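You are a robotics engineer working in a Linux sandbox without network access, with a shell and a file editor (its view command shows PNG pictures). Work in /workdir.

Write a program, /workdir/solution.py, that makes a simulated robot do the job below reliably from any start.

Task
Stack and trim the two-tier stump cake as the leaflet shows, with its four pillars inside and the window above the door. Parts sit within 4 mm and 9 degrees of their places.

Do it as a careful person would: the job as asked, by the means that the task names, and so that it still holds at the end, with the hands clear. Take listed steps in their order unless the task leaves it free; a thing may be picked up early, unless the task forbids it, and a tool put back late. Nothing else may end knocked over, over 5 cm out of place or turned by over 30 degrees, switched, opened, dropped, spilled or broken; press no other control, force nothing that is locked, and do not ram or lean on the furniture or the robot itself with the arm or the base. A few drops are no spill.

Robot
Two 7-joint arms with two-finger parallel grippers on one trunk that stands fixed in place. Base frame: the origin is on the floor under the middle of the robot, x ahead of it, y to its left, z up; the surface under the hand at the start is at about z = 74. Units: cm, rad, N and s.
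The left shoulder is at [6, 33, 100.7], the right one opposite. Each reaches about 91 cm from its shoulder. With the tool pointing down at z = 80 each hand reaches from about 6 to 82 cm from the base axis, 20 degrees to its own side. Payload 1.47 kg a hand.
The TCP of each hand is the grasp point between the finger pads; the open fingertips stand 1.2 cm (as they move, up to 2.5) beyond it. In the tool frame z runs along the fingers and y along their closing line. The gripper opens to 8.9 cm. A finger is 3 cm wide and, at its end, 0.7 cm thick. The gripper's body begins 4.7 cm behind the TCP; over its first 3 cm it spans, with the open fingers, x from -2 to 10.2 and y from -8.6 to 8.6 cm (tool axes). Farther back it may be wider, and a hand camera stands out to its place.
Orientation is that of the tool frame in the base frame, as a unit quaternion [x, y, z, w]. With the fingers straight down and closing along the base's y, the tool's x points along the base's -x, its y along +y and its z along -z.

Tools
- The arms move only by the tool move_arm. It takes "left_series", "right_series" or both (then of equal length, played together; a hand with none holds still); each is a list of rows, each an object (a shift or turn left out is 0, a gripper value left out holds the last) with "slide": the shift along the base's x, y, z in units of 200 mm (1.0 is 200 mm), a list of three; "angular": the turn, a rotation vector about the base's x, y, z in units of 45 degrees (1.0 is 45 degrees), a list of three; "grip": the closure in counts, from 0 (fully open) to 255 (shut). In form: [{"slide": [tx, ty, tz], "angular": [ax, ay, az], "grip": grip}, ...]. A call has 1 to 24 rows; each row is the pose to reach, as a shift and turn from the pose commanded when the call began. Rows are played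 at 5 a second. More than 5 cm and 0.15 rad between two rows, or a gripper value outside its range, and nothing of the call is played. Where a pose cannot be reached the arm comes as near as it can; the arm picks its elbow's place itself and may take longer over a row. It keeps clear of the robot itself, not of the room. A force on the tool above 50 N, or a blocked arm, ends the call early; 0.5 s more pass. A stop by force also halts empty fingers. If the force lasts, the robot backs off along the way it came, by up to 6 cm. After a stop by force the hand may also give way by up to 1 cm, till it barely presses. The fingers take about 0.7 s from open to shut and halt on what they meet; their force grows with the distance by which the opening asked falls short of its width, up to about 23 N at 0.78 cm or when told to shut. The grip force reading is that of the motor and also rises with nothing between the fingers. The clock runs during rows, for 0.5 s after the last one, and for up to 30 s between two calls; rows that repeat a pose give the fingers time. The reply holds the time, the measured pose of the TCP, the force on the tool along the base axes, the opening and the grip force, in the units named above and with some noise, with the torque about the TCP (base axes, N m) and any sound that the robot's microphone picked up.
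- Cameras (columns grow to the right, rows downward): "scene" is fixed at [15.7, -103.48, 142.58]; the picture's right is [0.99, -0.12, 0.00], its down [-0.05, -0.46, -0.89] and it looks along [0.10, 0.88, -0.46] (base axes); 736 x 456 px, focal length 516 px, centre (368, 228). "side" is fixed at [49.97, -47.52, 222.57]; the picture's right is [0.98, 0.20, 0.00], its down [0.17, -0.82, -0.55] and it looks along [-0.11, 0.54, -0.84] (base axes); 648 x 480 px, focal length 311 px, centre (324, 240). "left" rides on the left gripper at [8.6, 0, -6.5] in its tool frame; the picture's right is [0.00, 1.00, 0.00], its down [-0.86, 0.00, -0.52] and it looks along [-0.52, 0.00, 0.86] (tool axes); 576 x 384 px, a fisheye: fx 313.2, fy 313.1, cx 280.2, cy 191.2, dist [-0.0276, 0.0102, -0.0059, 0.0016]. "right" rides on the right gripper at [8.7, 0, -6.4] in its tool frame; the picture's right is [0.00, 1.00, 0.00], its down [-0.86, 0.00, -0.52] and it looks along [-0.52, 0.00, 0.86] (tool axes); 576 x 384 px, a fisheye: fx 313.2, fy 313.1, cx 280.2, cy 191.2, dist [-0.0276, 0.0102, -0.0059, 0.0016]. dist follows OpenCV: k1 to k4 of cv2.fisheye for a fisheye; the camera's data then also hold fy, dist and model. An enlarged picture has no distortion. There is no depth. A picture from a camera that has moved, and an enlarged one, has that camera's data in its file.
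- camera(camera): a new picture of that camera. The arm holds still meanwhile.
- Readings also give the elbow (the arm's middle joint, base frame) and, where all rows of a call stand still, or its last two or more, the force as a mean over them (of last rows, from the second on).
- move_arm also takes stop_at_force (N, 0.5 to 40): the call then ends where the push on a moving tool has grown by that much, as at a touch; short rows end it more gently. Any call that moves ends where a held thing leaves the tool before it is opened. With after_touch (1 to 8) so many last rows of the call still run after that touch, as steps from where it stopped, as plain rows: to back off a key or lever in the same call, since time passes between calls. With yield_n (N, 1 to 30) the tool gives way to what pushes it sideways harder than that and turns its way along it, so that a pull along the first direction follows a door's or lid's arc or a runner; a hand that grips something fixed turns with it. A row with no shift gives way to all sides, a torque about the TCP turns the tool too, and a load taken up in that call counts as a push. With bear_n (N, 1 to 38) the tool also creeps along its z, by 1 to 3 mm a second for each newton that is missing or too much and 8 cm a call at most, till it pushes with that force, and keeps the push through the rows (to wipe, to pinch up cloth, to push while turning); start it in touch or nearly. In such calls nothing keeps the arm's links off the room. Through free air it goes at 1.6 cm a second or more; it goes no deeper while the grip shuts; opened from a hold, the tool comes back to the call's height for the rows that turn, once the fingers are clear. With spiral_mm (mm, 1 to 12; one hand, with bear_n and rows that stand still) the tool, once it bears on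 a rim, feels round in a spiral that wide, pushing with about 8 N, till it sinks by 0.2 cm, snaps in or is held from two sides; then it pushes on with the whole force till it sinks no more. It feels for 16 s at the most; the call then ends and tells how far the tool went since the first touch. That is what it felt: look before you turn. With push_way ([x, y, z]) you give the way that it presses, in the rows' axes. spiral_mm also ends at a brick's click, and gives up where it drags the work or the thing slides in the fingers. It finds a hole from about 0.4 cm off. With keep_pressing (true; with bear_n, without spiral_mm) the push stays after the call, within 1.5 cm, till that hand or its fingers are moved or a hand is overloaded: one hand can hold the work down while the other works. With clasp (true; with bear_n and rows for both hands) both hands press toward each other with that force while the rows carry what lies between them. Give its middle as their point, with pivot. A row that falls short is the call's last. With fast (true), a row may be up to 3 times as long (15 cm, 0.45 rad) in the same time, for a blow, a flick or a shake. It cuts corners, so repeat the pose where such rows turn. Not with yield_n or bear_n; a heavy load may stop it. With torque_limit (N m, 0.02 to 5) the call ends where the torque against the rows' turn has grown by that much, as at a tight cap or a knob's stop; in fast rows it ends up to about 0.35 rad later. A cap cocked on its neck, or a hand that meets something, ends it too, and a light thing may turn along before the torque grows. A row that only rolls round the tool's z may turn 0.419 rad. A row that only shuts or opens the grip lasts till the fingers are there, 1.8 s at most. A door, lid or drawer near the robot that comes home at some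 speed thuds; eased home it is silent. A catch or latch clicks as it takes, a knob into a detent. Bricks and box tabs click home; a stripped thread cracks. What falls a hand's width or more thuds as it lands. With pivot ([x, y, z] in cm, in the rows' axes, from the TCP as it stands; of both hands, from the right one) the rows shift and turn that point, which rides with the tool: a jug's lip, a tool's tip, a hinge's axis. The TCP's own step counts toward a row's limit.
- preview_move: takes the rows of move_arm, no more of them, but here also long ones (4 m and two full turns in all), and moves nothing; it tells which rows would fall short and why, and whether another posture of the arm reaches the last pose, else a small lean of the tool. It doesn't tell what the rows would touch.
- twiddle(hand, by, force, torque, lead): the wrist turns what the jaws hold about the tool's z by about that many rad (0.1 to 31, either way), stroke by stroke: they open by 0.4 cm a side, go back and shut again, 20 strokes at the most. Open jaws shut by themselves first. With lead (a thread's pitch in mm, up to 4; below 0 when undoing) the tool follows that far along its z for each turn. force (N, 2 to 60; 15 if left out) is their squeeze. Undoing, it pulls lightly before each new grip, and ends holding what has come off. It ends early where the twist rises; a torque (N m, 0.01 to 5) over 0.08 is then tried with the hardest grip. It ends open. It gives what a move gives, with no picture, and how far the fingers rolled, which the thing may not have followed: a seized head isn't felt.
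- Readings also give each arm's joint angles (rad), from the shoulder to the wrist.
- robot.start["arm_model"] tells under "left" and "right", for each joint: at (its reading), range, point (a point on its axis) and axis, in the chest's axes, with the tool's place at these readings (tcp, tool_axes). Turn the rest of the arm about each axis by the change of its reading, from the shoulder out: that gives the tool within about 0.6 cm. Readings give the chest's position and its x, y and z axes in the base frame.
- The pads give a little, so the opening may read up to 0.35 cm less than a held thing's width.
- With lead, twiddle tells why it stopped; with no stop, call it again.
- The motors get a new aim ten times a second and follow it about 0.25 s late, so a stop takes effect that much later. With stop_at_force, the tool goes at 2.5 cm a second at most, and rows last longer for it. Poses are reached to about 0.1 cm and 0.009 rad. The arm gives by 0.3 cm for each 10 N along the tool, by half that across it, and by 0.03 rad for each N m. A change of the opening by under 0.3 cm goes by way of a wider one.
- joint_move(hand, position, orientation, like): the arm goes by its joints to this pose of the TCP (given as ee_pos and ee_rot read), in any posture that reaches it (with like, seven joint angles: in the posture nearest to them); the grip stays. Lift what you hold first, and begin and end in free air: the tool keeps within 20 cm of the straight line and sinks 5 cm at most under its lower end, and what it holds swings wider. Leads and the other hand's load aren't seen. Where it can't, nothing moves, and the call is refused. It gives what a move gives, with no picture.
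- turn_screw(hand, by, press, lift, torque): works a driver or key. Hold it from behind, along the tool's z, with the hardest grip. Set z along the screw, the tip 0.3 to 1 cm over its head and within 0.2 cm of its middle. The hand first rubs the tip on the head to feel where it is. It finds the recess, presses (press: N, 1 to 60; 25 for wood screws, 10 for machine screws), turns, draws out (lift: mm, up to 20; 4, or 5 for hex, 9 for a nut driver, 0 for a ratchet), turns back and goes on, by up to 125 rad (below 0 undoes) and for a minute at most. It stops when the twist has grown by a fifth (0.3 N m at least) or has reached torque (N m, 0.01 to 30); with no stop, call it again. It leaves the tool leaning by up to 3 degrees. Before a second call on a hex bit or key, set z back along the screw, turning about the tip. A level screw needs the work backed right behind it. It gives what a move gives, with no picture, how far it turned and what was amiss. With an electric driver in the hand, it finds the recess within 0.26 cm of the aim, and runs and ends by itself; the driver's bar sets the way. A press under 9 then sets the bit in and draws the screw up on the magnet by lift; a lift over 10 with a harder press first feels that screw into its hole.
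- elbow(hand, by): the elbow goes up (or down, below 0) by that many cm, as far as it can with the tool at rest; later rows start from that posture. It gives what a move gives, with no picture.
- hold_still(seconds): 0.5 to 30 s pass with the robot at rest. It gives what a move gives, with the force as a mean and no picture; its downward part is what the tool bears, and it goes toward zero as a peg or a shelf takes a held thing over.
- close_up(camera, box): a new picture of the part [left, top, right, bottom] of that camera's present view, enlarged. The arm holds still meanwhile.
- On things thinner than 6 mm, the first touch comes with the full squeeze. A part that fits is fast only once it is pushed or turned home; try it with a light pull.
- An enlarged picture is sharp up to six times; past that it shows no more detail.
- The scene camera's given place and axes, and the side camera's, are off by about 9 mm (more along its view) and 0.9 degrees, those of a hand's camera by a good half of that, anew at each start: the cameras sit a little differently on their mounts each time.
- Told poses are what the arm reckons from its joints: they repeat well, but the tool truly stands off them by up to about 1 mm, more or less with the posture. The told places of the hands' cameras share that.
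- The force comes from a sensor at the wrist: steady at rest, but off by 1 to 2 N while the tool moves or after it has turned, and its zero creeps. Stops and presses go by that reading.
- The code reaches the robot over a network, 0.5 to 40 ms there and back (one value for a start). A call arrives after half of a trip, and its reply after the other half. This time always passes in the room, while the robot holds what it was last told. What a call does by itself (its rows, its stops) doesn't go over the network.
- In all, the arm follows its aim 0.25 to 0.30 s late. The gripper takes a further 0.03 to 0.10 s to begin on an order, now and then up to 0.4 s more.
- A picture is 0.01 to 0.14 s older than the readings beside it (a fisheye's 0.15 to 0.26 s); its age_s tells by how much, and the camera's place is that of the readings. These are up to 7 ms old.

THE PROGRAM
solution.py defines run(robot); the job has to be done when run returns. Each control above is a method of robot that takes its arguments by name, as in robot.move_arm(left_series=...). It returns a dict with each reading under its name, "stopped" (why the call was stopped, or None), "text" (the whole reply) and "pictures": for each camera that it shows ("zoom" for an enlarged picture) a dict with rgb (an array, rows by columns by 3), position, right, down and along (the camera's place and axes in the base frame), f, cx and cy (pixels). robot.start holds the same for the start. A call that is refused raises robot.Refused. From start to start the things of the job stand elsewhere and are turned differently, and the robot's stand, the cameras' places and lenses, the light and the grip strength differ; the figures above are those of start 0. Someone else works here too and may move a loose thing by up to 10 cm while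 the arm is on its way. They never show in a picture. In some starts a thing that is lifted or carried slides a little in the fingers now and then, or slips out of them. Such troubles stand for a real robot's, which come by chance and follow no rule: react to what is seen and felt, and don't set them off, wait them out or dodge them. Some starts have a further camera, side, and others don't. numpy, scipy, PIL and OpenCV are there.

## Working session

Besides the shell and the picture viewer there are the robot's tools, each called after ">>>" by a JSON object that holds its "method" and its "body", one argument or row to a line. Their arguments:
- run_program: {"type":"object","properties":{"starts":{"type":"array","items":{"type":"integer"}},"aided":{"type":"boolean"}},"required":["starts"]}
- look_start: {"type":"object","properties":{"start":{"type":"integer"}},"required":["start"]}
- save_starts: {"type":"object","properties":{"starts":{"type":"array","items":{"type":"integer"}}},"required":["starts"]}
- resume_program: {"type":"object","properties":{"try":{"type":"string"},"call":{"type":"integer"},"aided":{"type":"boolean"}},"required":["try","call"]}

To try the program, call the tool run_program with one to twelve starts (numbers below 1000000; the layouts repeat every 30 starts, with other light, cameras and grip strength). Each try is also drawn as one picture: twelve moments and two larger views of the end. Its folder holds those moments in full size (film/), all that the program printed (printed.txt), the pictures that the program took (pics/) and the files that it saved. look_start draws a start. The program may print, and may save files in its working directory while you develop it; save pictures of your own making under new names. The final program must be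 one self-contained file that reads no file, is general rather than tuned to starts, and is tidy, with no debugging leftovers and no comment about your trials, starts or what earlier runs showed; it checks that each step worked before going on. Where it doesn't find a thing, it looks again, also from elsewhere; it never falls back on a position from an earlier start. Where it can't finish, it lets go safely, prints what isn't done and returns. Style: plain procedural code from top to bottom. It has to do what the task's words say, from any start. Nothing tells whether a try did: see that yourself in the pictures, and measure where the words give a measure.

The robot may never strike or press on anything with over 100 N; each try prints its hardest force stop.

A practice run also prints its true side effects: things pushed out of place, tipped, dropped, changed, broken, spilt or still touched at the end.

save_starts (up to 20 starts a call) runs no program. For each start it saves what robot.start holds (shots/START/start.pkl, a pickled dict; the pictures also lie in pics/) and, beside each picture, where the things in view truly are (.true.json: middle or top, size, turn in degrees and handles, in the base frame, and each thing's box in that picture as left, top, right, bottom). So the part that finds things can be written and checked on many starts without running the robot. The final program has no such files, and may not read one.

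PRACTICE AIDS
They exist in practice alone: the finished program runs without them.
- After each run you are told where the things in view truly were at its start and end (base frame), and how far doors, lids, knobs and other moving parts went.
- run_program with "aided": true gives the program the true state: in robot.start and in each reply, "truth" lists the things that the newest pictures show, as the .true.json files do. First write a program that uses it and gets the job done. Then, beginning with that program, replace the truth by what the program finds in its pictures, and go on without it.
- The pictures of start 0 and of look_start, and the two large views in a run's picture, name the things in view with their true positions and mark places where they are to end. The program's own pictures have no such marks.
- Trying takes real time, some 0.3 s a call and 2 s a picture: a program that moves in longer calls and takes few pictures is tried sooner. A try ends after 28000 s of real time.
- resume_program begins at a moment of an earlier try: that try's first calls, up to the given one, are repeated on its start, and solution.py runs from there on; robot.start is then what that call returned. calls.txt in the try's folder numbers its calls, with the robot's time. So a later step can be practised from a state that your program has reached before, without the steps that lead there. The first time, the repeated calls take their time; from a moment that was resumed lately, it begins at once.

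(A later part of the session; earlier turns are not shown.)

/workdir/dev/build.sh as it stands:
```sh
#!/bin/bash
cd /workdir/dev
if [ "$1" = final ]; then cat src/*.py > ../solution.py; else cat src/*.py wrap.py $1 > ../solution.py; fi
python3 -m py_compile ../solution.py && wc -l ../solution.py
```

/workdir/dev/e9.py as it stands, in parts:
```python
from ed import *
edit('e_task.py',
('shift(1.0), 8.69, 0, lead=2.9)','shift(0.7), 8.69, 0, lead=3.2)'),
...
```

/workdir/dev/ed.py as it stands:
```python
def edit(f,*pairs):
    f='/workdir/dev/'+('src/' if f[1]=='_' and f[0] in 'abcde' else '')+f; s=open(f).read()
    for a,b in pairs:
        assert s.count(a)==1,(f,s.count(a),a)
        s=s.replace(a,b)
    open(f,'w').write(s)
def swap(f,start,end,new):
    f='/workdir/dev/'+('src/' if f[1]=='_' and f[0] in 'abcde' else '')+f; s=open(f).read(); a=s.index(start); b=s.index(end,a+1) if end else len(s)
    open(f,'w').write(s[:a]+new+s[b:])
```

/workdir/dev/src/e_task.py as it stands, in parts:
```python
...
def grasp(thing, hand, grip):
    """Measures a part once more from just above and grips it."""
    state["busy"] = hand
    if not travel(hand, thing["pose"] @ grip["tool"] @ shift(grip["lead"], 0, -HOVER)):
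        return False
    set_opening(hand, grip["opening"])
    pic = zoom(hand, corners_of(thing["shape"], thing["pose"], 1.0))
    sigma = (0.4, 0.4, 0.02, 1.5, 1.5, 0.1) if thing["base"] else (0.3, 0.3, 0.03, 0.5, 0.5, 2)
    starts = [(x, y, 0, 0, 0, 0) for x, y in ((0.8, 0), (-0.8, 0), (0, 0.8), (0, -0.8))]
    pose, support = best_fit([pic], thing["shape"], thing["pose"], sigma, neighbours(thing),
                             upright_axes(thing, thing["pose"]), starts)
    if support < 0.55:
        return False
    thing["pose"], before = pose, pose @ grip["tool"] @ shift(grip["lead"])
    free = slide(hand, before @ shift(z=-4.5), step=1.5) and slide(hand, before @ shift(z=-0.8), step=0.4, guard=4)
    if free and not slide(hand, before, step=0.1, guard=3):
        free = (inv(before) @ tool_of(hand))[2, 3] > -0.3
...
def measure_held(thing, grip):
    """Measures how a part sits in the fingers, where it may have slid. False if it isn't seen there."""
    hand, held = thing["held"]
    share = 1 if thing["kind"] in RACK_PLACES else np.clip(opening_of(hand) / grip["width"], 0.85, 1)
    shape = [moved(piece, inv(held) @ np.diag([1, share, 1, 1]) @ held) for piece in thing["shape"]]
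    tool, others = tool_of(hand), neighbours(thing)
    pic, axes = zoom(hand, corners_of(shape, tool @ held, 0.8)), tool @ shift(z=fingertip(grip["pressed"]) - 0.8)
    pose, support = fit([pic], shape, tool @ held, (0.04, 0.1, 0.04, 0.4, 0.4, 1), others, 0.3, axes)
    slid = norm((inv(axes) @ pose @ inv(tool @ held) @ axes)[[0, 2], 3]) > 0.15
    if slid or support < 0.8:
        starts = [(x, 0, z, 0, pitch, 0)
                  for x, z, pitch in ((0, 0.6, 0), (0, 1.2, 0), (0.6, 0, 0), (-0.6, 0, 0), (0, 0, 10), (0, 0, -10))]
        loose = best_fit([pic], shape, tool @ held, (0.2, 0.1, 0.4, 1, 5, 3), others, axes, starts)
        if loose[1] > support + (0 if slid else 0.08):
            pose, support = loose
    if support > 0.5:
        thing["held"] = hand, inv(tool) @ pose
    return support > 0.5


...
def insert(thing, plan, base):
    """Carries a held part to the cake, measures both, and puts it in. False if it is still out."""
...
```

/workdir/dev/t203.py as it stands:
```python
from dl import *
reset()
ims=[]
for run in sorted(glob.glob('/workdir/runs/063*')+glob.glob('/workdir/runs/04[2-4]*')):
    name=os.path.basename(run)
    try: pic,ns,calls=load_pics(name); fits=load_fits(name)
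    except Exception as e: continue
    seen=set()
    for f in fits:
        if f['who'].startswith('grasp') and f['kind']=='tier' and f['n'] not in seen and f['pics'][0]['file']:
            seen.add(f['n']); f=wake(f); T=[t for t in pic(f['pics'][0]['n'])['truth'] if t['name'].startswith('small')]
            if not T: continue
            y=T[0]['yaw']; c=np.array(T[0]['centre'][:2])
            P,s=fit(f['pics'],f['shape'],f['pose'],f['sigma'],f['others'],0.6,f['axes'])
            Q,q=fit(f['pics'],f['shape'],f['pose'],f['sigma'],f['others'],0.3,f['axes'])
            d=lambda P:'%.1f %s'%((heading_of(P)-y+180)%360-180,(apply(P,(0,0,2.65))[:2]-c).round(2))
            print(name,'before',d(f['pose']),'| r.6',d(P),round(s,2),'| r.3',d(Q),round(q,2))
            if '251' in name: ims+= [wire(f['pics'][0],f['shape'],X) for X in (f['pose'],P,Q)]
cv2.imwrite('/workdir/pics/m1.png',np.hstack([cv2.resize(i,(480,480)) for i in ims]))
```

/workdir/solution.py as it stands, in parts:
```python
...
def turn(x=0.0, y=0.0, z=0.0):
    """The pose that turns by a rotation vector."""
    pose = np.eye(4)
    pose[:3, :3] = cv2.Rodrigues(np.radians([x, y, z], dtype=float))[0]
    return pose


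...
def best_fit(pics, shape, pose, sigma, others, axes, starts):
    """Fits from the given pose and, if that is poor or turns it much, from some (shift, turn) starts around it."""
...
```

View /workdir/pics/m1.png

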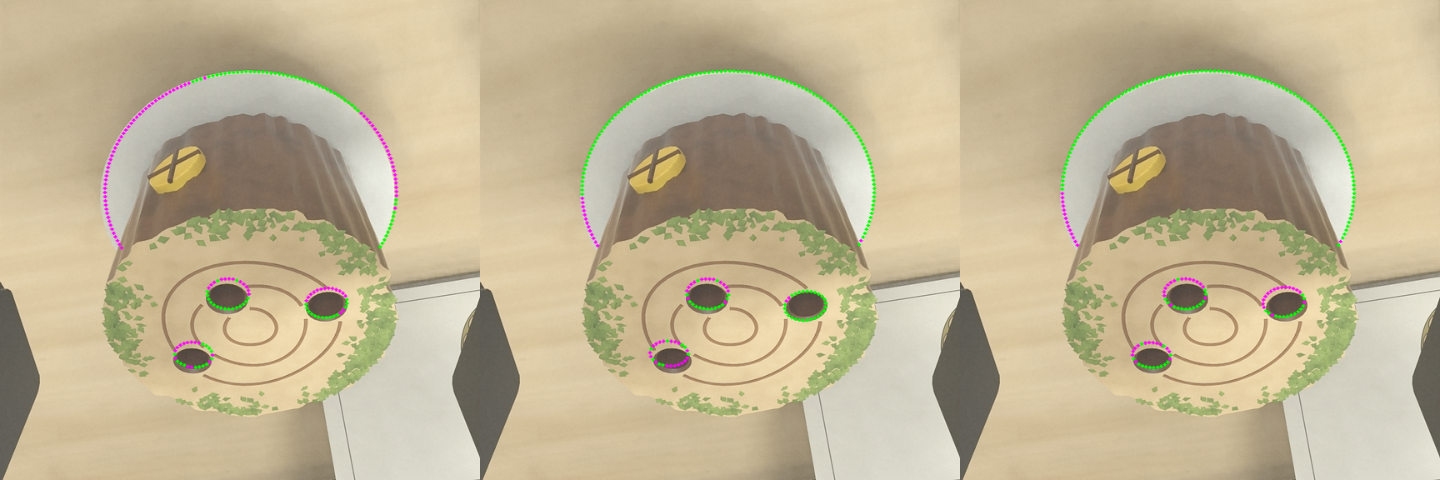

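```bash
cd /workdir && python3 - <<'E'
import sys; sys.path.insert(0,'dev')
from ed import edit
edit('e_task.py',
 ('''    sigma = (0.4, 0.4, 0.02, 1.5, 1.5, 0.1) if thing["base"] else (0.3, 0.3, 0.03, 0.5, 0.5, 2)
''','''    spin = 0.3 if thing["kind"] == "tier" else 2  # One slanted picture tells little of a round part's turn.
    sigma = (0.4, 0.4, 0.02, 1.5, 1.5, 0.1) if thing["base"] else (0.3, 0.3, 0.03, 0.5, 0.5, spin)
'''),
 ('''        loose = best_fit([pic], shape, tool @ held, (0.2''','''        if grip["lead"]:  # Fingers that slide over a part may push it ahead of them.
            starts.append((-1.2, 0, 0, 0, 0, 0))
        loose = best_fit([pic], shape, tool @ held, (0.2'''))
E
cd dev; sed -i "s/Q,q=fit(f\['pics'\],f\['shape'\],f\['pose'\],f\['sigma'\],f\['others'\],0.3,f\['axes'\])/Q,q=best_fit(f['pics'],f['shape'],f['pose'],(0.3,0.3,0.03,0.5,0.5,0.3),f['others'],f['axes'],[(x,y,0,0,0,0) for x,y in ((.8,0),(-.8,0),(0,.8),(0,-.8))])/; s/r\.3/new/" t203.py; python3 t203.py | awk -F'|' '{print substr($1,1,13), $2, $3}'; sed -i 's/^NEW=.*/NEW=[(-1.2,0,0,0,0,0)]/' t202.py; python3 t202.py | grep -E "old|CHANGED"; cd ..; dev/build.sh final; diff solution.py dev/old/final_1910.py
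```

```text
042_start54 b  r.6 -0.3 [0.1  0.02] 0.64   new -0.1 [ 0.15 -0.11] 0.77
042_start55 b  r.6 0.3 [-0.   -0.02] 0.83   new 0.3 [-0.   -0.02] 0.83
042_start56 b  r.6 -0.4 [-0.23 -0.07] 0.88   new -0.4 [-0.23 -0.07] 0.89
042_start58 b  r.6 0.1 [-0.14 -0.11] 0.98   new 0.3 [-0.14 -0.11] 0.97
042_start85 b  r.6 0.3 [0.01 0.22] 0.89   new 0.2 [0.01 0.22] 0.89
042_start88 b  r.6 0.5 [ 0.08 -0.01] 1.0   new 0.5 [ 0.08 -0.01] 1.0
043_start115   r.6 0.2 [0.02 0.1 ] 0.82   new 0.2 [0.02 0.1 ] 0.82
043_start118   r.6 0.4 [0.18 0.11] 0.74   new 0.3 [0.18 0.11] 0.74
043_start50 b  r.6 0.1 [-0.12 -0.17] 0.82   new 0.1 [-0.12 -0.17] 0.82
043_start51 b  r.6 0.5 [ 0.13 -0.04] 0.98   new 0.7 [ 0.13 -0.05] 0.98
043_start52 b  r.6 0.1 [-0.11 -0.07] 0.82   new 0.2 [-0.11 -0.07] 0.82
043_start53 b  r.6 0.0 [-0.11 -0.04] 0.97   new 0.0 [-0.11 -0.04] 0.97
043_start57 b  r.6 -0.4 [-0.05  0.05] 0.99   new -0.5 [-0.05  0.05] 0.98
043_start59 b  r.6 0.3 [-0.03 -0.16] 0.84   new 0.3 [-0.03 -0.16] 0.83
063_start250   r.6 -0.3 [-0.14  0.06] 0.82   new -0.4 [-0.14  0.06] 0.83
063_start251   r.6 -3.3 [-0.12 -0.04] 0.77   new -0.6 [-0.12 -0.06] 0.72
063_start256   r.6 0.1 [-0.1   0.19] 0.69   new 0.0 [-0.1  0.2] 0.68
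063_start264   r.6 -0.3 [0.18 0.02] 0.82   new -0.3 [0.18 0.02] 0.82
228 old [-0.83 -0.21 -0.11  1.1  -6.    3.1 ] 0.71 new [-1.1  -0.12 -0.08  0.2   2.2   3.9 ] 0.73
233 old [-0.83 -0.22 -0.11  1.1  -6.2   3.5 ] 0.76 new [-0.83 -0.22 -0.11  1.1  -6.2   3.5 ] 0.76
238 old [-0.7  -0.19 -0.28  1.5  -7.9   3.8 ] 0.71 new [-1.07 -0.25 -0.17  1.8  -0.    7.1 ] 0.82
246 old [-0.76 -0.2  -0.2   1.4  -7.1   3.6 ] 0.74 new [-1.06 -0.25 -0.17  1.8  -0.    7.1 ] 0.79
282 old [-0.7  -0.19 -0.27  1.4  -7.9   4.1 ] 0.69 new [-1.13 -0.13 -0.05  0.1   2.4   4.4 ] 0.75
1838 ../solution.py
1489,1490c1489
<     spin = 0.3 if thing["kind"] == "tier" else 2  # One slanted picture tells little of a round part's turn.
<     sigma = (0.4, 0.4, 0.02, 1.5, 1.5, 0.1) if thing["base"] else (0.3, 0.3, 0.03, 0.5, 0.5, spin)
---
>     sigma = (0.4, 0.4, 0.02, 1.5, 1.5, 0.1) if thing["base"] else (0.3, 0.3, 0.03, 0.5, 0.5, 2)
1538,1539d1536
<         if grip["lead"]:  # Fingers that slide over a part may push it ahead of them.
<             starts.append((-1.2, 0, 0, 0, 0, 0))
```

```bash
cd /workdir && cp solution.py dev/old/final_2036.py && cp -r dev/src dev/old/src_2036 && awk 'length>130' solution.py | wc -l
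```

```text
0
```

>>> {"method": "run_program", "body": {
  "starts": [251,270,271,272,273,274,275,276,277,278,279]
}}

```text
start 251: the program ran to its end; ended at 861 s after 532 calls; force stops 0; side effects: none; picture: runs/064_start251/film.png
truly, at the start (base frame, cm): large stump tier middle [58.4, 6.2, 79.1], turned -88.0 degrees; cake pillar middle [65.8, 41.5, 79.1], turned -90.0 degrees; cake pillar middle [65.8, 36.3, 79.1], turned -90.0 degrees; cake pillar middle [65.9, 31.1, 79.1], turned -90.0 degrees; cake pillar middle [65.9, 25.9, 79.1], turned -90.0 degrees; small stump tier middle [64.5, -18.2, 80.6], turned -72.0 degrees; beeswax candle middle [60.2, 36.7, 78.2], turned -90.0 degrees; beeswax candle middle [60.2, 32.7, 78.2], turned -90.0 degrees; beeswax candle middle [60.3, 28.7, 78.2], turned -90.0 degrees; marzipan toadstool middle [39.2, 26.9, 75.0], turned -145.0 degrees; marzipan toadstool middle [78.0, 31.1, 75.0], turned 96.0 degrees; marzipan shelf fungus middle [39.0, 15.8, 74.7], turned -40.0 degrees; marzipan shelf fungus middle [41.9, -41.6, 74.7], turned 71.0 degrees; marzipan shelf fungus middle [46.7, -26.8, 75.5], turned -20.0 degrees; marzipan fairy door middle [48.4, 40.8, 76.6], turned 84.0 degrees; marble marzipan board middle [47.9, -23.1, 74.4], turned -85.0 degrees
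truly, at the end (base frame, cm): large stump tier middle [58.4, 6.2, 79.1], turned -88.0 degrees; cake pillar middle [62.4, 8.4, 79.8], turned -114.0 degrees; cake pillar middle [62.7, 4.3, 79.8], turned -27.0 degrees; cake pillar middle [58.2, 8.3, 79.8], turned -77.0 degrees; cake pillar middle [58.4, 4.1, 79.8], turned -76.0 degrees; small stump tier middle [60.5, 6.3, 87.0], turned -88.0 degrees; beeswax candle middle [59.1, 6.3, 92.4], turned 17.0 degrees; beeswax candle middle [60.8, 8.8, 92.4], turned 62.0 degrees; beeswax candle middle [61.0, 3.9, 92.4], turned -43.0 degrees; marzipan toadstool middle [52.8, 0.9, 85.1], turned 152.0 degrees; marzipan toadstool middle [52.8, 11.3, 85.1], turned 108.0 degrees; marzipan shelf fungus middle [51.8, -0.7, 81.0], turned -43.0 degrees; marzipan shelf fungus middle [55.0, -2.7, 78.2], turned -21.0 degrees; marzipan shelf fungus middle [51.5, 12.8, 80.4], turned -134.0 degrees; marzipan fairy door middle [49.1, 5.9, 77.8], turned -88.0 degrees
The cake is stacked and trimmed.

start 270: the program ran to its end; ended at 969 s after 599 calls; force stops 0; side effects: none; picture: runs/064_start270/film.png
truly, at the start (base frame, cm): large stump tier middle [54.8, 4.3, 79.1], turned -176.0 degrees; cake pillar middle [68.6, 39.9, 79.1], turned -83.0 degrees; cake pillar middle [69.3, 34.7, 79.1], turned -83.0 degrees; cake pillar middle [69.9, 29.6, 79.1], turned -83.0 degrees; cake pillar middle [70.6, 24.4, 79.1], turned -83.0 degrees; small stump tier middle [66.3, -20.3, 80.6], turned -86.0 degrees; beeswax candle middle [63.7, 34.4, 78.2], turned -83.0 degrees; beeswax candle middle [64.2, 30.4, 78.2], turned -83.0 degrees; beeswax candle middle [64.7, 26.5, 78.2], turned -83.0 degrees; marzipan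 toadstool middle [67.6, 50.0, 75.0], turned 49.0 degrees; marzipan toadstool middle [49.6, 40.0, 75.0], turned 96.0 degrees; marzipan shelf fungus middle [62.4, -35.1, 74.7], turned 160.0 degrees; marzipan shelf fungus middle [52.6, -17.9, 75.5], turned -52.0 degrees; marzipan shelf fungus middle [42.4, -40.1, 74.7], turned -146.0 degrees; marzipan fairy door middle [51.0, 23.2, 77.0], turned 69.0 degrees; marble marzipan board middle [48.6, -26.3, 74.4], turned -82.0 degrees
truly, at the end (base frame, cm): large stump tier middle [54.8, 4.3, 79.1], turned -176.0 degrees; cake pillar middle [57.3, 0.4, 79.8], turned -102.0 degrees; cake pillar middle [53.1, 0.1, 79.8], turned -71.0 degrees; cake pillar middle [56.9, 4.6, 79.8], turned -131.0 degrees; cake pillar middle [52.7, 4.3, 79.8], turned 125.0 degrees; small stump tier middle [55.0, 2.3, 87.0], turned -175.0 degrees; beeswax candle middle [54.9, 3.7, 92.4], turned -173.0 degrees; beeswax candle middle [57.5, 2.1, 92.4], turned -174.0 degrees; beeswax candle middle [52.7, 1.8, 92.4], turned -55.0 degrees; marzipan toadstool middle [59.6, 10.3, 85.1], turned 26.0 degrees; marzipan toadstool middle [49.3, 9.6, 85.1], turned -85.0 degrees; marzipan shelf fungus middle [45.8, 7.4, 78.2], turned -108.0 degrees; marzipan shelf fungus middle [47.5, 10.5, 81.0], turned -131.0 degrees; marzipan shelf fungus middle [61.0, 11.6, 80.4], turned 139.0 degrees; marzipan fairy door middle [54.0, 13.6, 77.8], turned -176.0 degrees
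The cake is stacked and trimmed.

start 271: the program ran to its end; ended at 953 s after 574 calls; force stops 0; side effects: none; picture: runs/064_start271/film.png
truly, at the start (base frame, cm): large stump tier middle [46.5, -5.0, 79.1], turned -92.0 degrees; cake pillar middle [59.3, 31.3, 79.1], turned -88.0 degrees; cake pillar middle [59.5, 26.1, 79.1], turned -88.0 degrees; cake pillar middle [59.6, 20.9, 79.1], turned -88.0 degrees; cake pillar middle [59.7, 15.7, 79.1], turned -88.0 degrees; small stump tier middle [50.9, -36.1, 80.6], turned -88.0 degrees; beeswax candle middle [53.9, 26.3, 78.2], turned -88.0 degrees; beeswax candle middle [54.0, 22.3, 78.2], turned -88.0 degrees; beeswax candle middle [54.1, 18.3, 78.2], turned -88.0 degrees; marzipan toadstool middle [30.6, 14.4, 75.0], turned -157.0 degrees; marzipan toadstool middle [45.9, 37.7, 75.0], turned 122.0 degrees; marzipan shelf fungus middle [35.5, -32.6, 75.5], turned 176.0 degrees; marzipan shelf fungus middle [27.9, -41.0, 74.7], turned -78.0 degrees; marzipan shelf fungus middle [38.4, -51.8, 74.7], turned -147.0 degrees; marzipan fairy door middle [40.7, 29.1, 76.6], turned -159.0 degrees; marble door board middle [38.2, 20.0, 74.4], turned -90.0 degrees
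truly, at the end (base frame, cm): large stump tier middle [46.5, -5.0, 79.1], turned -92.0 degrees; cake pillar middle [50.7, -3.0, 79.8], turned -119.0 degrees; cake pillar middle [50.5, -7.2, 79.8], turned -93.0 degrees; cake pillar middle [46.5, -2.9, 79.8], turned -110.0 degrees; cake pillar middle [46.2, -7.1, 79.8], turned -90.0 degrees; small stump tier middle [48.5, -5.1, 87.0], turned -91.0 degrees; beeswax candle middle [47.0, -5.0, 92.4], turned 70.0 degrees; beeswax candle middle [48.9, -2.7, 92.4], turned 85.0 degrees; beeswax candle middle [48.9, -7.4, 92.4], turned -144.0 degrees; marzipan toadstool middle [40.6, -9.8, 85.1], turned -166.0 degrees; marzipan toadstool middle [41.1, 0.3, 85.1], turned 102.0 degrees; marzipan shelf fungus middle [39.5, -11.5, 81.0], turned -47.0 degrees; marzipan shelf fungus middle [40.0, 1.9, 80.4], turned -137.0 degrees; marzipan shelf fungus middle [42.6, -13.7, 78.2], turned -24.0 degrees; marzipan fairy door middle [37.2, -4.7, 77.8], turned -92.0 degrees; marble marzipan board middle [39.1, -32.4, 74.4], turned -91.0 degrees
The cake is stacked and trimmed.

start 272: the program ran to its end; ended at 1045 s after 607 calls; force stops 0; side effects: none; picture: runs/064_start272/film.png
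truly, at the start (base frame, cm): large stump tier middle [59.9, 4.0, 79.1], turned -91.0 degrees; cake pillar middle [64.4, 40.1, 79.1], turned -93.0 degrees; cake pillar middle [64.2, 34.9, 79.1], turned -93.0 degrees; cake pillar middle [64.0, 29.7, 79.1], turned -93.0 degrees; cake pillar middle [63.7, 24.5, 79.1], turned -93.0 degrees; small stump tier middle [65.3, -22.1, 80.6], turned -69.0 degrees; beeswax candle middle [58.6, 35.5, 78.2], turned -93.0 degrees; beeswax candle middle [58.4, 31.5, 78.2], turned -93.0 degrees; beeswax candle middle [58.3, 27.6, 78.2], turned -93.0 degrees; marzipan toadstool middle [47.6, 29.7, 75.8], turned 166.0 degrees; marzipan toadstool middle [71.5, 33.8, 75.0], turned 11.0 degrees; marzipan shelf fungus middle [46.7, -37.0, 75.2], turned 96.0 degrees; marzipan shelf fungus middle [47.5, -29.6, 75.7], turned -110.0 degrees; marzipan shelf fungus middle [59.1, -36.5, 75.3], turned 47.0 degrees; marzipan fairy door middle [40.2, 13.2, 76.6], turned 60.0 degrees; marble door board middle [46.8, 33.8, 74.4], turned -70.0 degrees
truly, at the end (base frame, cm): large stump tier middle [59.9, 4.0, 79.1], turned -90.0 degrees; cake pillar middle [64.0, 6.0, 79.8], turned 142.0 degrees; cake pillar middle [64.0, 1.9, 79.8], turned 141.0 degrees; cake pillar middle [59.8, 6.1, 79.8], turned -132.0 degrees; cake pillar middle [59.8, 1.9, 79.8], turned -114.0 degrees; small stump tier middle [61.9, 4.0, 87.0], turned -91.0 degrees; beeswax candle middle [60.5, 4.1, 92.4], turned 134.0 degrees; beeswax candle middle [62.4, 6.5, 92.4], turned 59.0 degrees; beeswax candle middle [62.3, 1.7, 92.4], turned 153.0 degrees; marzipan toadstool middle [54.5, 9.3, 85.1], turned 13.0 degrees; marzipan toadstool middle [54.1, -1.0, 85.1], turned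 99.0 degrees; marzipan shelf fungus middle [53.2, -2.7, 81.0], turned -45.0 degrees; marzipan shelf fungus middle [53.2, 10.8, 80.4], turned -136.0 degrees; marzipan shelf fungus middle [56.2, -4.8, 78.2], turned -23.0 degrees; marzipan fairy door middle [50.5, 4.1, 77.8], turned -90.0 degrees; marble door board middle [46.8, 33.8, 74.4], turned -70.0 degrees
The cake is stacked and trimmed.

start 273: the program ran to its end; ended at 1092 s after 614 calls; force stops 0; side effects: none; picture: runs/064_start273/film.png
truly, at the start (base frame, cm): large stump tier middle [52.7, -10.0, 79.1], turned -90.0 degrees; cake pillar middle [61.8, 27.5, 79.1], turned -84.0 degrees; cake pillar middle [62.4, 22.4, 79.1], turned -84.0 degrees; cake pillar middle [63.0, 17.2, 79.1], turned -84.0 degrees; cake pillar middle [63.5, 12.0, 79.1], turned -84.0 degrees; small stump tier middle [61.5, -38.8, 80.6], turned -97.0 degrees; beeswax candle middle [56.8, 22.1, 78.2], turned -84.0 degrees; beeswax candle middle [57.2, 18.1, 78.2], turned -84.0 degrees; beeswax candle middle [57.7, 14.2, 78.2], turned -84.0 degrees; marzipan toadstool middle [63.1, 6.1, 75.0], turned 100.0 degrees; marzipan toadstool middle [43.8, 24.6, 75.5], turned 91.0 degrees; marzipan shelf fungus middle [33.6, -28.0, 74.7], turned -105.0 degrees; marzipan shelf fungus middle [44.4, -28.2, 75.5], turned 168.0 degrees; marzipan shelf fungus middle [46.9, -58.7, 74.7], turned -165.0 degrees; marzipan fairy door middle [38.5, 21.7, 77.4], turned 26.0 degrees; marble marzipan board middle [42.2, -38.5, 74.4], turned -90.0 degrees
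truly, at the end (base frame, cm): large stump tier middle [52.7, -10.0, 79.1], turned -90.0 degrees; cake pillar middle [56.8, -7.9, 79.8], turned -29.0 degrees; cake pillar middle [56.9, -12.0, 79.8], turned -30.0 degrees; cake pillar middle [52.5, -7.9, 79.8], turned -75.0 degrees; cake pillar middle [52.7, -12.1, 79.8], turned -27.0 degrees; small stump tier middle [54.7, -10.0, 87.0], turned -89.0 degrees; beeswax candle middle [53.4, -10.0, 92.4], turned -44.0 degrees; beeswax candle middle [55.1, -7.6, 92.4], turned -89.0 degrees; beeswax candle middle [55.2, -12.4, 92.4], turned -149.0 degrees; marzipan toadstool middle [46.9, -15.0, 85.1], turned 83.0 degrees; marzipan toadstool middle [47.2, -4.7, 85.1], turned 124.0 degrees; marzipan shelf fungus middle [46.0, -16.7, 81.0], turned -45.0 degrees; marzipan shelf fungus middle [46.0, -3.3, 80.4], turned -135.0 degrees; marzipan shelf fungus middle [49.0, -18.8, 78.2], turned -22.0 degrees; marzipan fairy door middle [43.4, -10.0, 77.8], turned -89.0 degrees; marble marzipan board middle [42.2, -38.5, 74.4], turned -90.0 degrees
The cake is stacked and trimmed.

start 274: the program ran to its end; ended at 937 s after 582 calls; force stops 0; side effects: none; picture: runs/064_start274/film.png
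truly, at the start (base frame, cm): large stump tier middle [52.0, -0.1, 79.1], turned -89.0 degrees; cake pillar middle [63.2, 40.9, 79.1], turned -88.0 degrees; cake pillar middle [63.4, 35.7, 79.1], turned -88.0 degrees; cake pillar middle [63.6, 30.5, 79.1], turned -88.0 degrees; cake pillar middle [63.8, 25.3, 79.1], turned -88.0 degrees; small stump tier middle [61.6, -31.9, 80.6], turned -111.0 degrees; beeswax candle middle [57.8, 35.9, 78.2], turned -88.0 degrees; beeswax candle middle [57.9, 31.9, 78.2], turned -88.0 degrees; beeswax candle middle [58.1, 27.9, 78.2], turned -88.0 degrees; marzipan toadstool middle [35.6, 28.8, 75.0], turned 47.0 degrees; marzipan toadstool middle [49.1, 18.5, 75.0], turned 178.0 degrees; marzipan shelf fungus middle [33.0, -9.4, 74.7], turned 39.0 degrees; marzipan shelf fungus middle [58.1, -17.7, 74.7], turned -90.0 degrees; marzipan shelf fungus middle [47.9, -45.7, 74.7], turned 179.0 degrees; marzipan fairy door middle [47.7, 37.7, 76.6], turned -144.0 degrees; marble door board middle [43.8, 27.5, 74.4], turned -115.0 degrees
truly, at the end (base frame, cm): large stump tier middle [52.0, -0.1, 79.1], turned -89.0 degrees; cake pillar middle [56.1, 2.1, 79.8], turned -109.0 degrees; cake pillar middle [56.1, -2.1, 79.8], turned -155.0 degrees; cake pillar middle [51.9, 2.1, 79.8], turned -155.0 degrees; cake pillar middle [51.9, -2.1, 79.8], turned -70.0 degrees; small stump tier middle [54.0, 0.0, 87.0], turned -89.0 degrees; beeswax candle middle [52.6, 0.0, 92.4], turned 61.0 degrees; beeswax candle middle [54.4, 2.5, 92.4], turned 15.0 degrees; beeswax candle middle [54.5, -2.4, 92.4], turned -74.0 degrees; marzipan toadstool middle [46.3, -5.2, 85.1], turned 109.0 degrees; marzipan toadstool middle [46.5, 5.1, 85.1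], turned 73.0 degrees; marzipan shelf fungus middle [45.4, -6.9, 81.0], turned -44.0 degrees; marzipan shelf fungus middle [48.5, -8.9, 78.2], turned -22.0 degrees; marzipan shelf fungus middle [45.2, 6.6, 80.4], turned -134.0 degrees; marzipan fairy door middle [42.7, -0.1, 77.8], turned -89.0 degrees; marble marzipan board middle [42.2, -28.5, 74.4], turned -90.0 degrees
The cake is stacked and trimmed.

start 275: the program ran to its end; ended at 826 s after 511 calls; force stops 0; side effects: none; picture: runs/064_start275/film.png
truly, at the start (base frame, cm): large stump tier middle [52.5, 11.1, 79.1], turned -92.0 degrees; cake pillar middle [63.9, 45.7, 79.1], turned -96.0 degrees; cake pillar middle [63.3, 40.5, 79.1], turned -96.0 degrees; cake pillar middle [62.8, 35.3, 79.1], turned -96.0 degrees; cake pillar middle [62.3, 30.1, 79.1], turned -96.0 degrees; small stump tier middle [60.8, -17.6, 80.6], turned -96.0 degrees; beeswax candle middle [57.8, 41.4, 78.2], turned -96.0 degrees; beeswax candle middle [57.4, 37.5, 78.2], turned -96.0 degrees; beeswax candle middle [57.0, 33.5, 78.2], turned -96.0 degrees; marzipan toadstool middle [47.7, 55.4, 75.0], turned -46.0 degrees; marzipan toadstool middle [44.4, 36.1, 75.8], turned -17.0 degrees; marzipan shelf fungus middle [35.5, -6.8, 75.1], turned 100.0 degrees; marzipan shelf fungus middle [34.5, -21.2, 75.2], turned 177.0 degrees; marzipan shelf fungus middle [61.6, -29.9, 74.7], turned -78.0 degrees; marzipan fairy door middle [37.9, 42.5, 75.9], turned 37.0 degrees; marble door board middle [43.1, 33.1, 74.4], turned -108.0 degrees
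truly, at the end (base frame, cm): large stump tier middle [52.5, 11.1, 79.1], turned -92.0 degrees; cake pillar middle [56.6, 13.1, 79.8], turned -141.0 degrees; cake pillar middle [56.6, 8.8, 79.8], turned -166.0 degrees; cake pillar middle [52.4, 13.2, 79.8], turned -136.0 degrees; cake pillar middle [52.3, 9.0, 79.8], turned -102.0 degrees; small stump tier middle [54.5, 11.1, 87.0], turned -91.0 degrees; beeswax candle middle [53.0, 11.2, 92.4], turned 104.0 degrees; beeswax candle middle [54.9, 13.5, 92.4], turned 44.0 degrees; beeswax candle middle [54.8, 8.6, 92.4], turned -61.0 degrees; marzipan toadstool middle [46.6, 6.2, 85.1], turned 102.0 degrees; marzipan toadstool middle [47.1, 16.5, 85.1], turned -3.0 degrees; marzipan shelf fungus middle [45.6, 4.5, 81.0], turned -47.0 degrees; marzipan shelf fungus middle [45.9, 18.0, 80.4], turned -137.0 degrees; marzipan shelf fungus middle [48.7, 2.4, 78.2], turned -24.0 degrees; marzipan fairy door middle [43.1, 11.3, 77.8], turned -92.0 degrees; marble door board middle [43.1, 33.1, 74.4], turned -108.0 degrees
The cake is stacked and trimmed.

start 276: the program ran to its end; ended at 842 s after 537 calls; force stops 0; side effects: none; picture: runs/064_start276/film.png
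truly, at the start (base frame, cm): large stump tier middle [58.5, -3.9, 79.1], turned -90.0 degrees; cake pillar middle [65.5, 31.8, 79.1], turned -86.0 degrees; cake pillar middle [65.9, 26.6, 79.1], turned -86.0 degrees; cake pillar middle [66.3, 21.4, 79.1], turned -86.0 degrees; cake pillar middle [66.7, 16.3, 79.1], turned -86.0 degrees; small stump tier middle [59.6, -26.2, 80.6], turned -87.0 degrees; beeswax candle middle [60.3, 26.6, 78.2], turned -86.0 degrees; beeswax candle middle [60.6, 22.6, 78.2], turned -86.0 degrees; beeswax candle middle [60.9, 18.7, 78.2], turned -86.0 degrees; marzipan toadstool middle [46.9, 38.6, 75.0], turned -97.0 degrees; marzipan toadstool middle [38.9, 7.3, 75.0], turned 170.0 degrees; marzipan shelf fungus middle [39.0, -5.6, 74.7], turned -28.0 degrees; marzipan shelf fungus middle [39.8, -17.4, 74.7], turned -117.0 degrees; marzipan shelf fungus middle [51.0, -47.1, 75.5], turned -33.0 degrees; marzipan fairy door middle [45.4, 14.4, 76.6], turned 19.0 degrees; pastry ring middle [59.6, -26.2, 76.0], turned -87.0 degrees
truly, at the end (base frame, cm): large stump tier middle [58.5, -3.9, 79.1], turned -90.0 degrees; cake pillar middle [62.5, -1.7, 79.8], turned 24.0 degrees; cake pillar middle [62.6, -6.0, 79.8], turned -120.0 degrees; cake pillar middle [58.4, -1.8, 79.8], turned 179.0 degrees; cake pillar middle [58.4, -6.0, 79.8], turned -20.0 degrees; small stump tier middle [60.5, -3.9, 87.0], turned -90.0 degrees; beeswax candle middle [59.1, -4.0, 92.4], turned 16.0 degrees; beeswax candle middle [60.9, -1.5, 92.4], turned 91.0 degrees; beeswax candle middle [61.0, -6.3, 92.4], turned -135.0 degrees; marzipan toadstool middle [53.0, 1.3, 85.1], turned 76.0 degrees; marzipan toadstool middle [52.7, -9.0, 85.1],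 turned 136.0 degrees; marzipan shelf fungus middle [51.8, -10.7, 81.0], turned -45.0 degrees; marzipan shelf fungus middle [51.7, 2.8, 80.4], turned -135.0 degrees; marzipan shelf fungus middle [54.8, -12.7, 78.2], turned -23.0 degrees; marzipan fairy door middle [49.2, -3.8, 77.8], turned -90.0 degrees; marble marzipan board middle [46.6, -36.3, 74.4], turned -87.0 degrees
The cake is stacked and trimmed.

start 277: the program ran to its end; ended at 877 s after 548 calls; force stops 0; side effects: none; picture: runs/064_start277/film.png
truly, at the start (base frame, cm): large stump tier middle [51.8, 3.6, 79.1], turned -90.0 degrees; cake pillar middle [60.9, 38.8, 79.1], turned -93.0 degrees; cake pillar middle [60.6, 33.6, 79.1], turned -93.0 degrees; cake pillar middle [60.4, 28.4, 79.1], turned -93.0 degrees; cake pillar middle [60.1, 23.2, 79.1], turned -93.0 degrees; small stump tier middle [58.1, -26.0, 80.6], turned -66.0 degrees; beeswax candle middle [55.1, 34.3, 78.2], turned -93.0 degrees; beeswax candle middle [54.8, 30.3, 78.2], turned -93.0 degrees; beeswax candle middle [54.6, 26.3, 78.2], turned -93.0 degrees; marzipan toadstool middle [34.4, 17.8, 75.0], turned 164.0 degrees; marzipan toadstool middle [41.4, 20.7, 75.0], turned 105.0 degrees; marzipan shelf fungus middle [33.9, -36.5, 74.7], turned 41.0 degrees; marzipan shelf fungus middle [39.5, -25.1, 75.5], turned 74.0 degrees; marzipan shelf fungus middle [33.8, -13.2, 74.7], turned 89.0 degrees; marzipan fairy door middle [56.4, 48.5, 76.6], turned -69.0 degrees; marble marzipan board middle [44.5, -25.4, 74.4], turned -96.0 degrees
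truly, at the end (base frame, cm): large stump tier middle [51.8, 3.6, 79.1], turned -90.0 degrees; cake pillar middle [55.8, 5.7, 79.8], turned -120.0 degrees; cake pillar middle [55.9, 1.4, 79.8], turned -121.0 degrees; cake pillar middle [51.7, 5.7, 79.8], turned -100.0 degrees; cake pillar middle [51.7, 1.5, 79.8], turned -167.0 degrees; small stump tier middle [53.8, 3.6, 87.0], turned -90.0 degrees; beeswax candle middle [52.4, 3.7, 92.4], turned -121.0 degrees; beeswax candle middle [54.2, 6.0, 92.4], turned -166.0 degrees; beeswax candle middle [54.2, 1.1, 92.4], turned 89.0 degrees; marzipan toadstool middle [46.1, -1.3, 85.1], turned 88.0 degrees; marzipan toadstool middle [46.3, 8.9, 85.1], turned 117.0 degrees; marzipan shelf fungus middle [45.0, -3.1, 81.0], turned -45.0 degrees; marzipan shelf fungus middle [48.2, -5.2, 78.2], turned -23.0 degrees; marzipan shelf fungus middle [45.1, 10.4, 80.4], turned -135.0 degrees; marzipan fairy door middle [42.5, 3.7, 77.8], turned -91.0 degrees; marble door board middle [43.2, 30.0, 74.4], turned -90.0 degrees
The cake is stacked and trimmed.

start 278: the program ran to its end; ended at 894 s after 533 calls; force stops 0; side effects: none; picture: runs/064_start278/film.png
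truly, at the start (base frame, cm): large stump tier middle [58.9, 6.7, 79.1], turned -91.0 degrees; cake pillar middle [67.3, 42.2, 79.1], turned -86.0 degrees; cake pillar middle [67.6, 37.0, 79.1], turned -86.0 degrees; cake pillar middle [67.9, 31.8, 79.1], turned -86.0 degrees; cake pillar middle [68.2, 26.6, 79.1], turned -86.0 degrees; small stump tier middle [63.2, -20.4, 80.6], turned -98.0 degrees; beeswax candle middle [62.0, 37.0, 78.2], turned -86.0 degrees; beeswax candle middle [62.2, 33.0, 78.2], turned -86.0 degrees; beeswax candle middle [62.5, 29.0, 78.2], turned -86.0 degrees; marzipan toadstool middle [48.6, 26.7, 75.8], turned -120.0 degrees; marzipan toadstool middle [40.7, 27.2, 75.3], turned -129.0 degrees; marzipan shelf fungus middle [39.1, -25.9, 74.7], turned -29.0 degrees; marzipan shelf fungus middle [43.2, -12.0, 75.5], turned 173.0 degrees; marzipan shelf fungus middle [50.2, -34.4, 75.5], turned -140.0 degrees; marzipan fairy door middle [45.3, 41.3, 76.6], turned 80.0 degrees; marble door board middle [48.6, 28.9, 74.4], turned -109.0 degrees
truly, at the end (base frame, cm): large stump tier middle [58.9, 6.7, 79.1], turned -91.0 degrees; cake pillar middle [63.0, 8.7, 79.8], turned -149.0 degrees; cake pillar middle [63.0, 4.5, 79.8], turned -83.0 degrees; cake pillar middle [58.8, 8.8, 79.8], turned -119.0 degrees; cake pillar middle [58.8, 4.6, 79.8], turned -118.0 degrees; small stump tier middle [60.9, 6.6, 87.0], turned -90.0 degrees; beeswax candle middle [59.4, 6.6, 92.4], turned -119.0 degrees; beeswax candle middle [61.2, 9.0, 92.4], turned -105.0 degrees; beeswax candle middle [61.2, 4.3, 92.4], turned -1.0 degrees; marzipan toadstool middle [53.6, 12.0, 85.1], turned 105.0 degrees; marzipan toadstool middle [53.1, 1.8,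 85.1], turned 59.0 degrees; marzipan shelf fungus middle [52.4, 13.6, 80.4], turned -136.0 degrees; marzipan shelf fungus middle [52.1, 0.1, 81.0], turned -46.0 degrees; marzipan shelf fungus middle [55.1, -2.0, 78.2], turned -24.0 degrees; marzipan fairy door middle [49.6, 6.9, 77.8], turned -91.0 degrees
The cake is stacked and trimmed.

start 279: the program ran to its end; ended at 877 s after 538 calls; force stops 0; side effects: none; picture: runs/064_start279/film.png
truly, at the start (base frame, cm): large stump tier middle [59.0, 9.8, 79.1], turned -96.0 degrees; cake pillar middle [63.5, 50.7, 79.1], turned -86.0 degrees; cake pillar middle [63.9, 45.5, 79.1], turned -86.0 degrees; cake pillar middle [64.2, 40.4, 79.1], turned -86.0 degrees; cake pillar middle [64.6, 35.2, 79.1], turned -86.0 degrees; small stump tier middle [60.0, -20.3, 80.6], turned -72.0 degrees; beeswax candle middle [58.3, 45.5, 78.2], turned -86.0 degrees; beeswax candle middle [58.5, 41.6, 78.2], turned -86.0 degrees; beeswax candle middle [58.8, 37.6, 78.2], turned -86.0 degrees; marzipan toadstool middle [70.3, 27.4, 75.0], turned 94.0 degrees; marzipan toadstool middle [75.0, 43.0, 75.0], turned -108.0 degrees; marzipan shelf fungus middle [46.1, -38.3, 74.7], turned -41.0 degrees; marzipan shelf fungus middle [38.8, 4.9, 74.7], turned -88.0 degrees; marzipan shelf fungus middle [57.3, -37.0, 74.7], turned 178.0 degrees; marzipan fairy door middle [39.7, 15.9, 76.6], turned -176.0 degrees; marble door board middle [48.2, 35.0, 74.4], turned -90.0 degrees
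truly, at the end (base frame, cm): large stump tier middle [59.0, 9.8, 79.1], turned -96.0 degrees; cake pillar middle [63.3, 11.4, 79.8], turned -130.0 degrees; cake pillar middle [62.9, 7.3, 79.8], turned -124.0 degrees; cake pillar middle [59.1, 11.9, 79.8], turned -96.0 degrees; cake pillar middle [58.7, 7.7, 79.8], turned -93.0 degrees; small stump tier middle [61.0, 9.6, 87.0], turned -96.0 degrees; beeswax candle middle [59.6, 9.7, 92.4], turned -141.0 degrees; beeswax candle middle [61.7, 11.8, 92.4], turned -111.0 degrees; beeswax candle middle [61.2, 7.2, 92.4], turned 145.0 degrees; marzipan toadstool middle [52.9, 5.4, 85.1], turned 65.0 degrees; marzipan toadstool middle [54.1, 15.6, 85.1], turned 23.0 degrees; marzipan shelf fungus middle [51.7, 3.7, 81.0], turned -51.0 degrees; marzipan shelf fungus middle [53.0, 17.2, 80.4], turned -141.0 degrees; marzipan shelf fungus middle [54.5, 1.5, 78.2], turned -28.0 degrees; marzipan fairy door middle [49.7, 10.7, 77.8], turned -96.0 degrees; marble door board middle [48.2, 35.0, 74.4], turned -90.0 degrees
The cake is stacked and trimmed.
```

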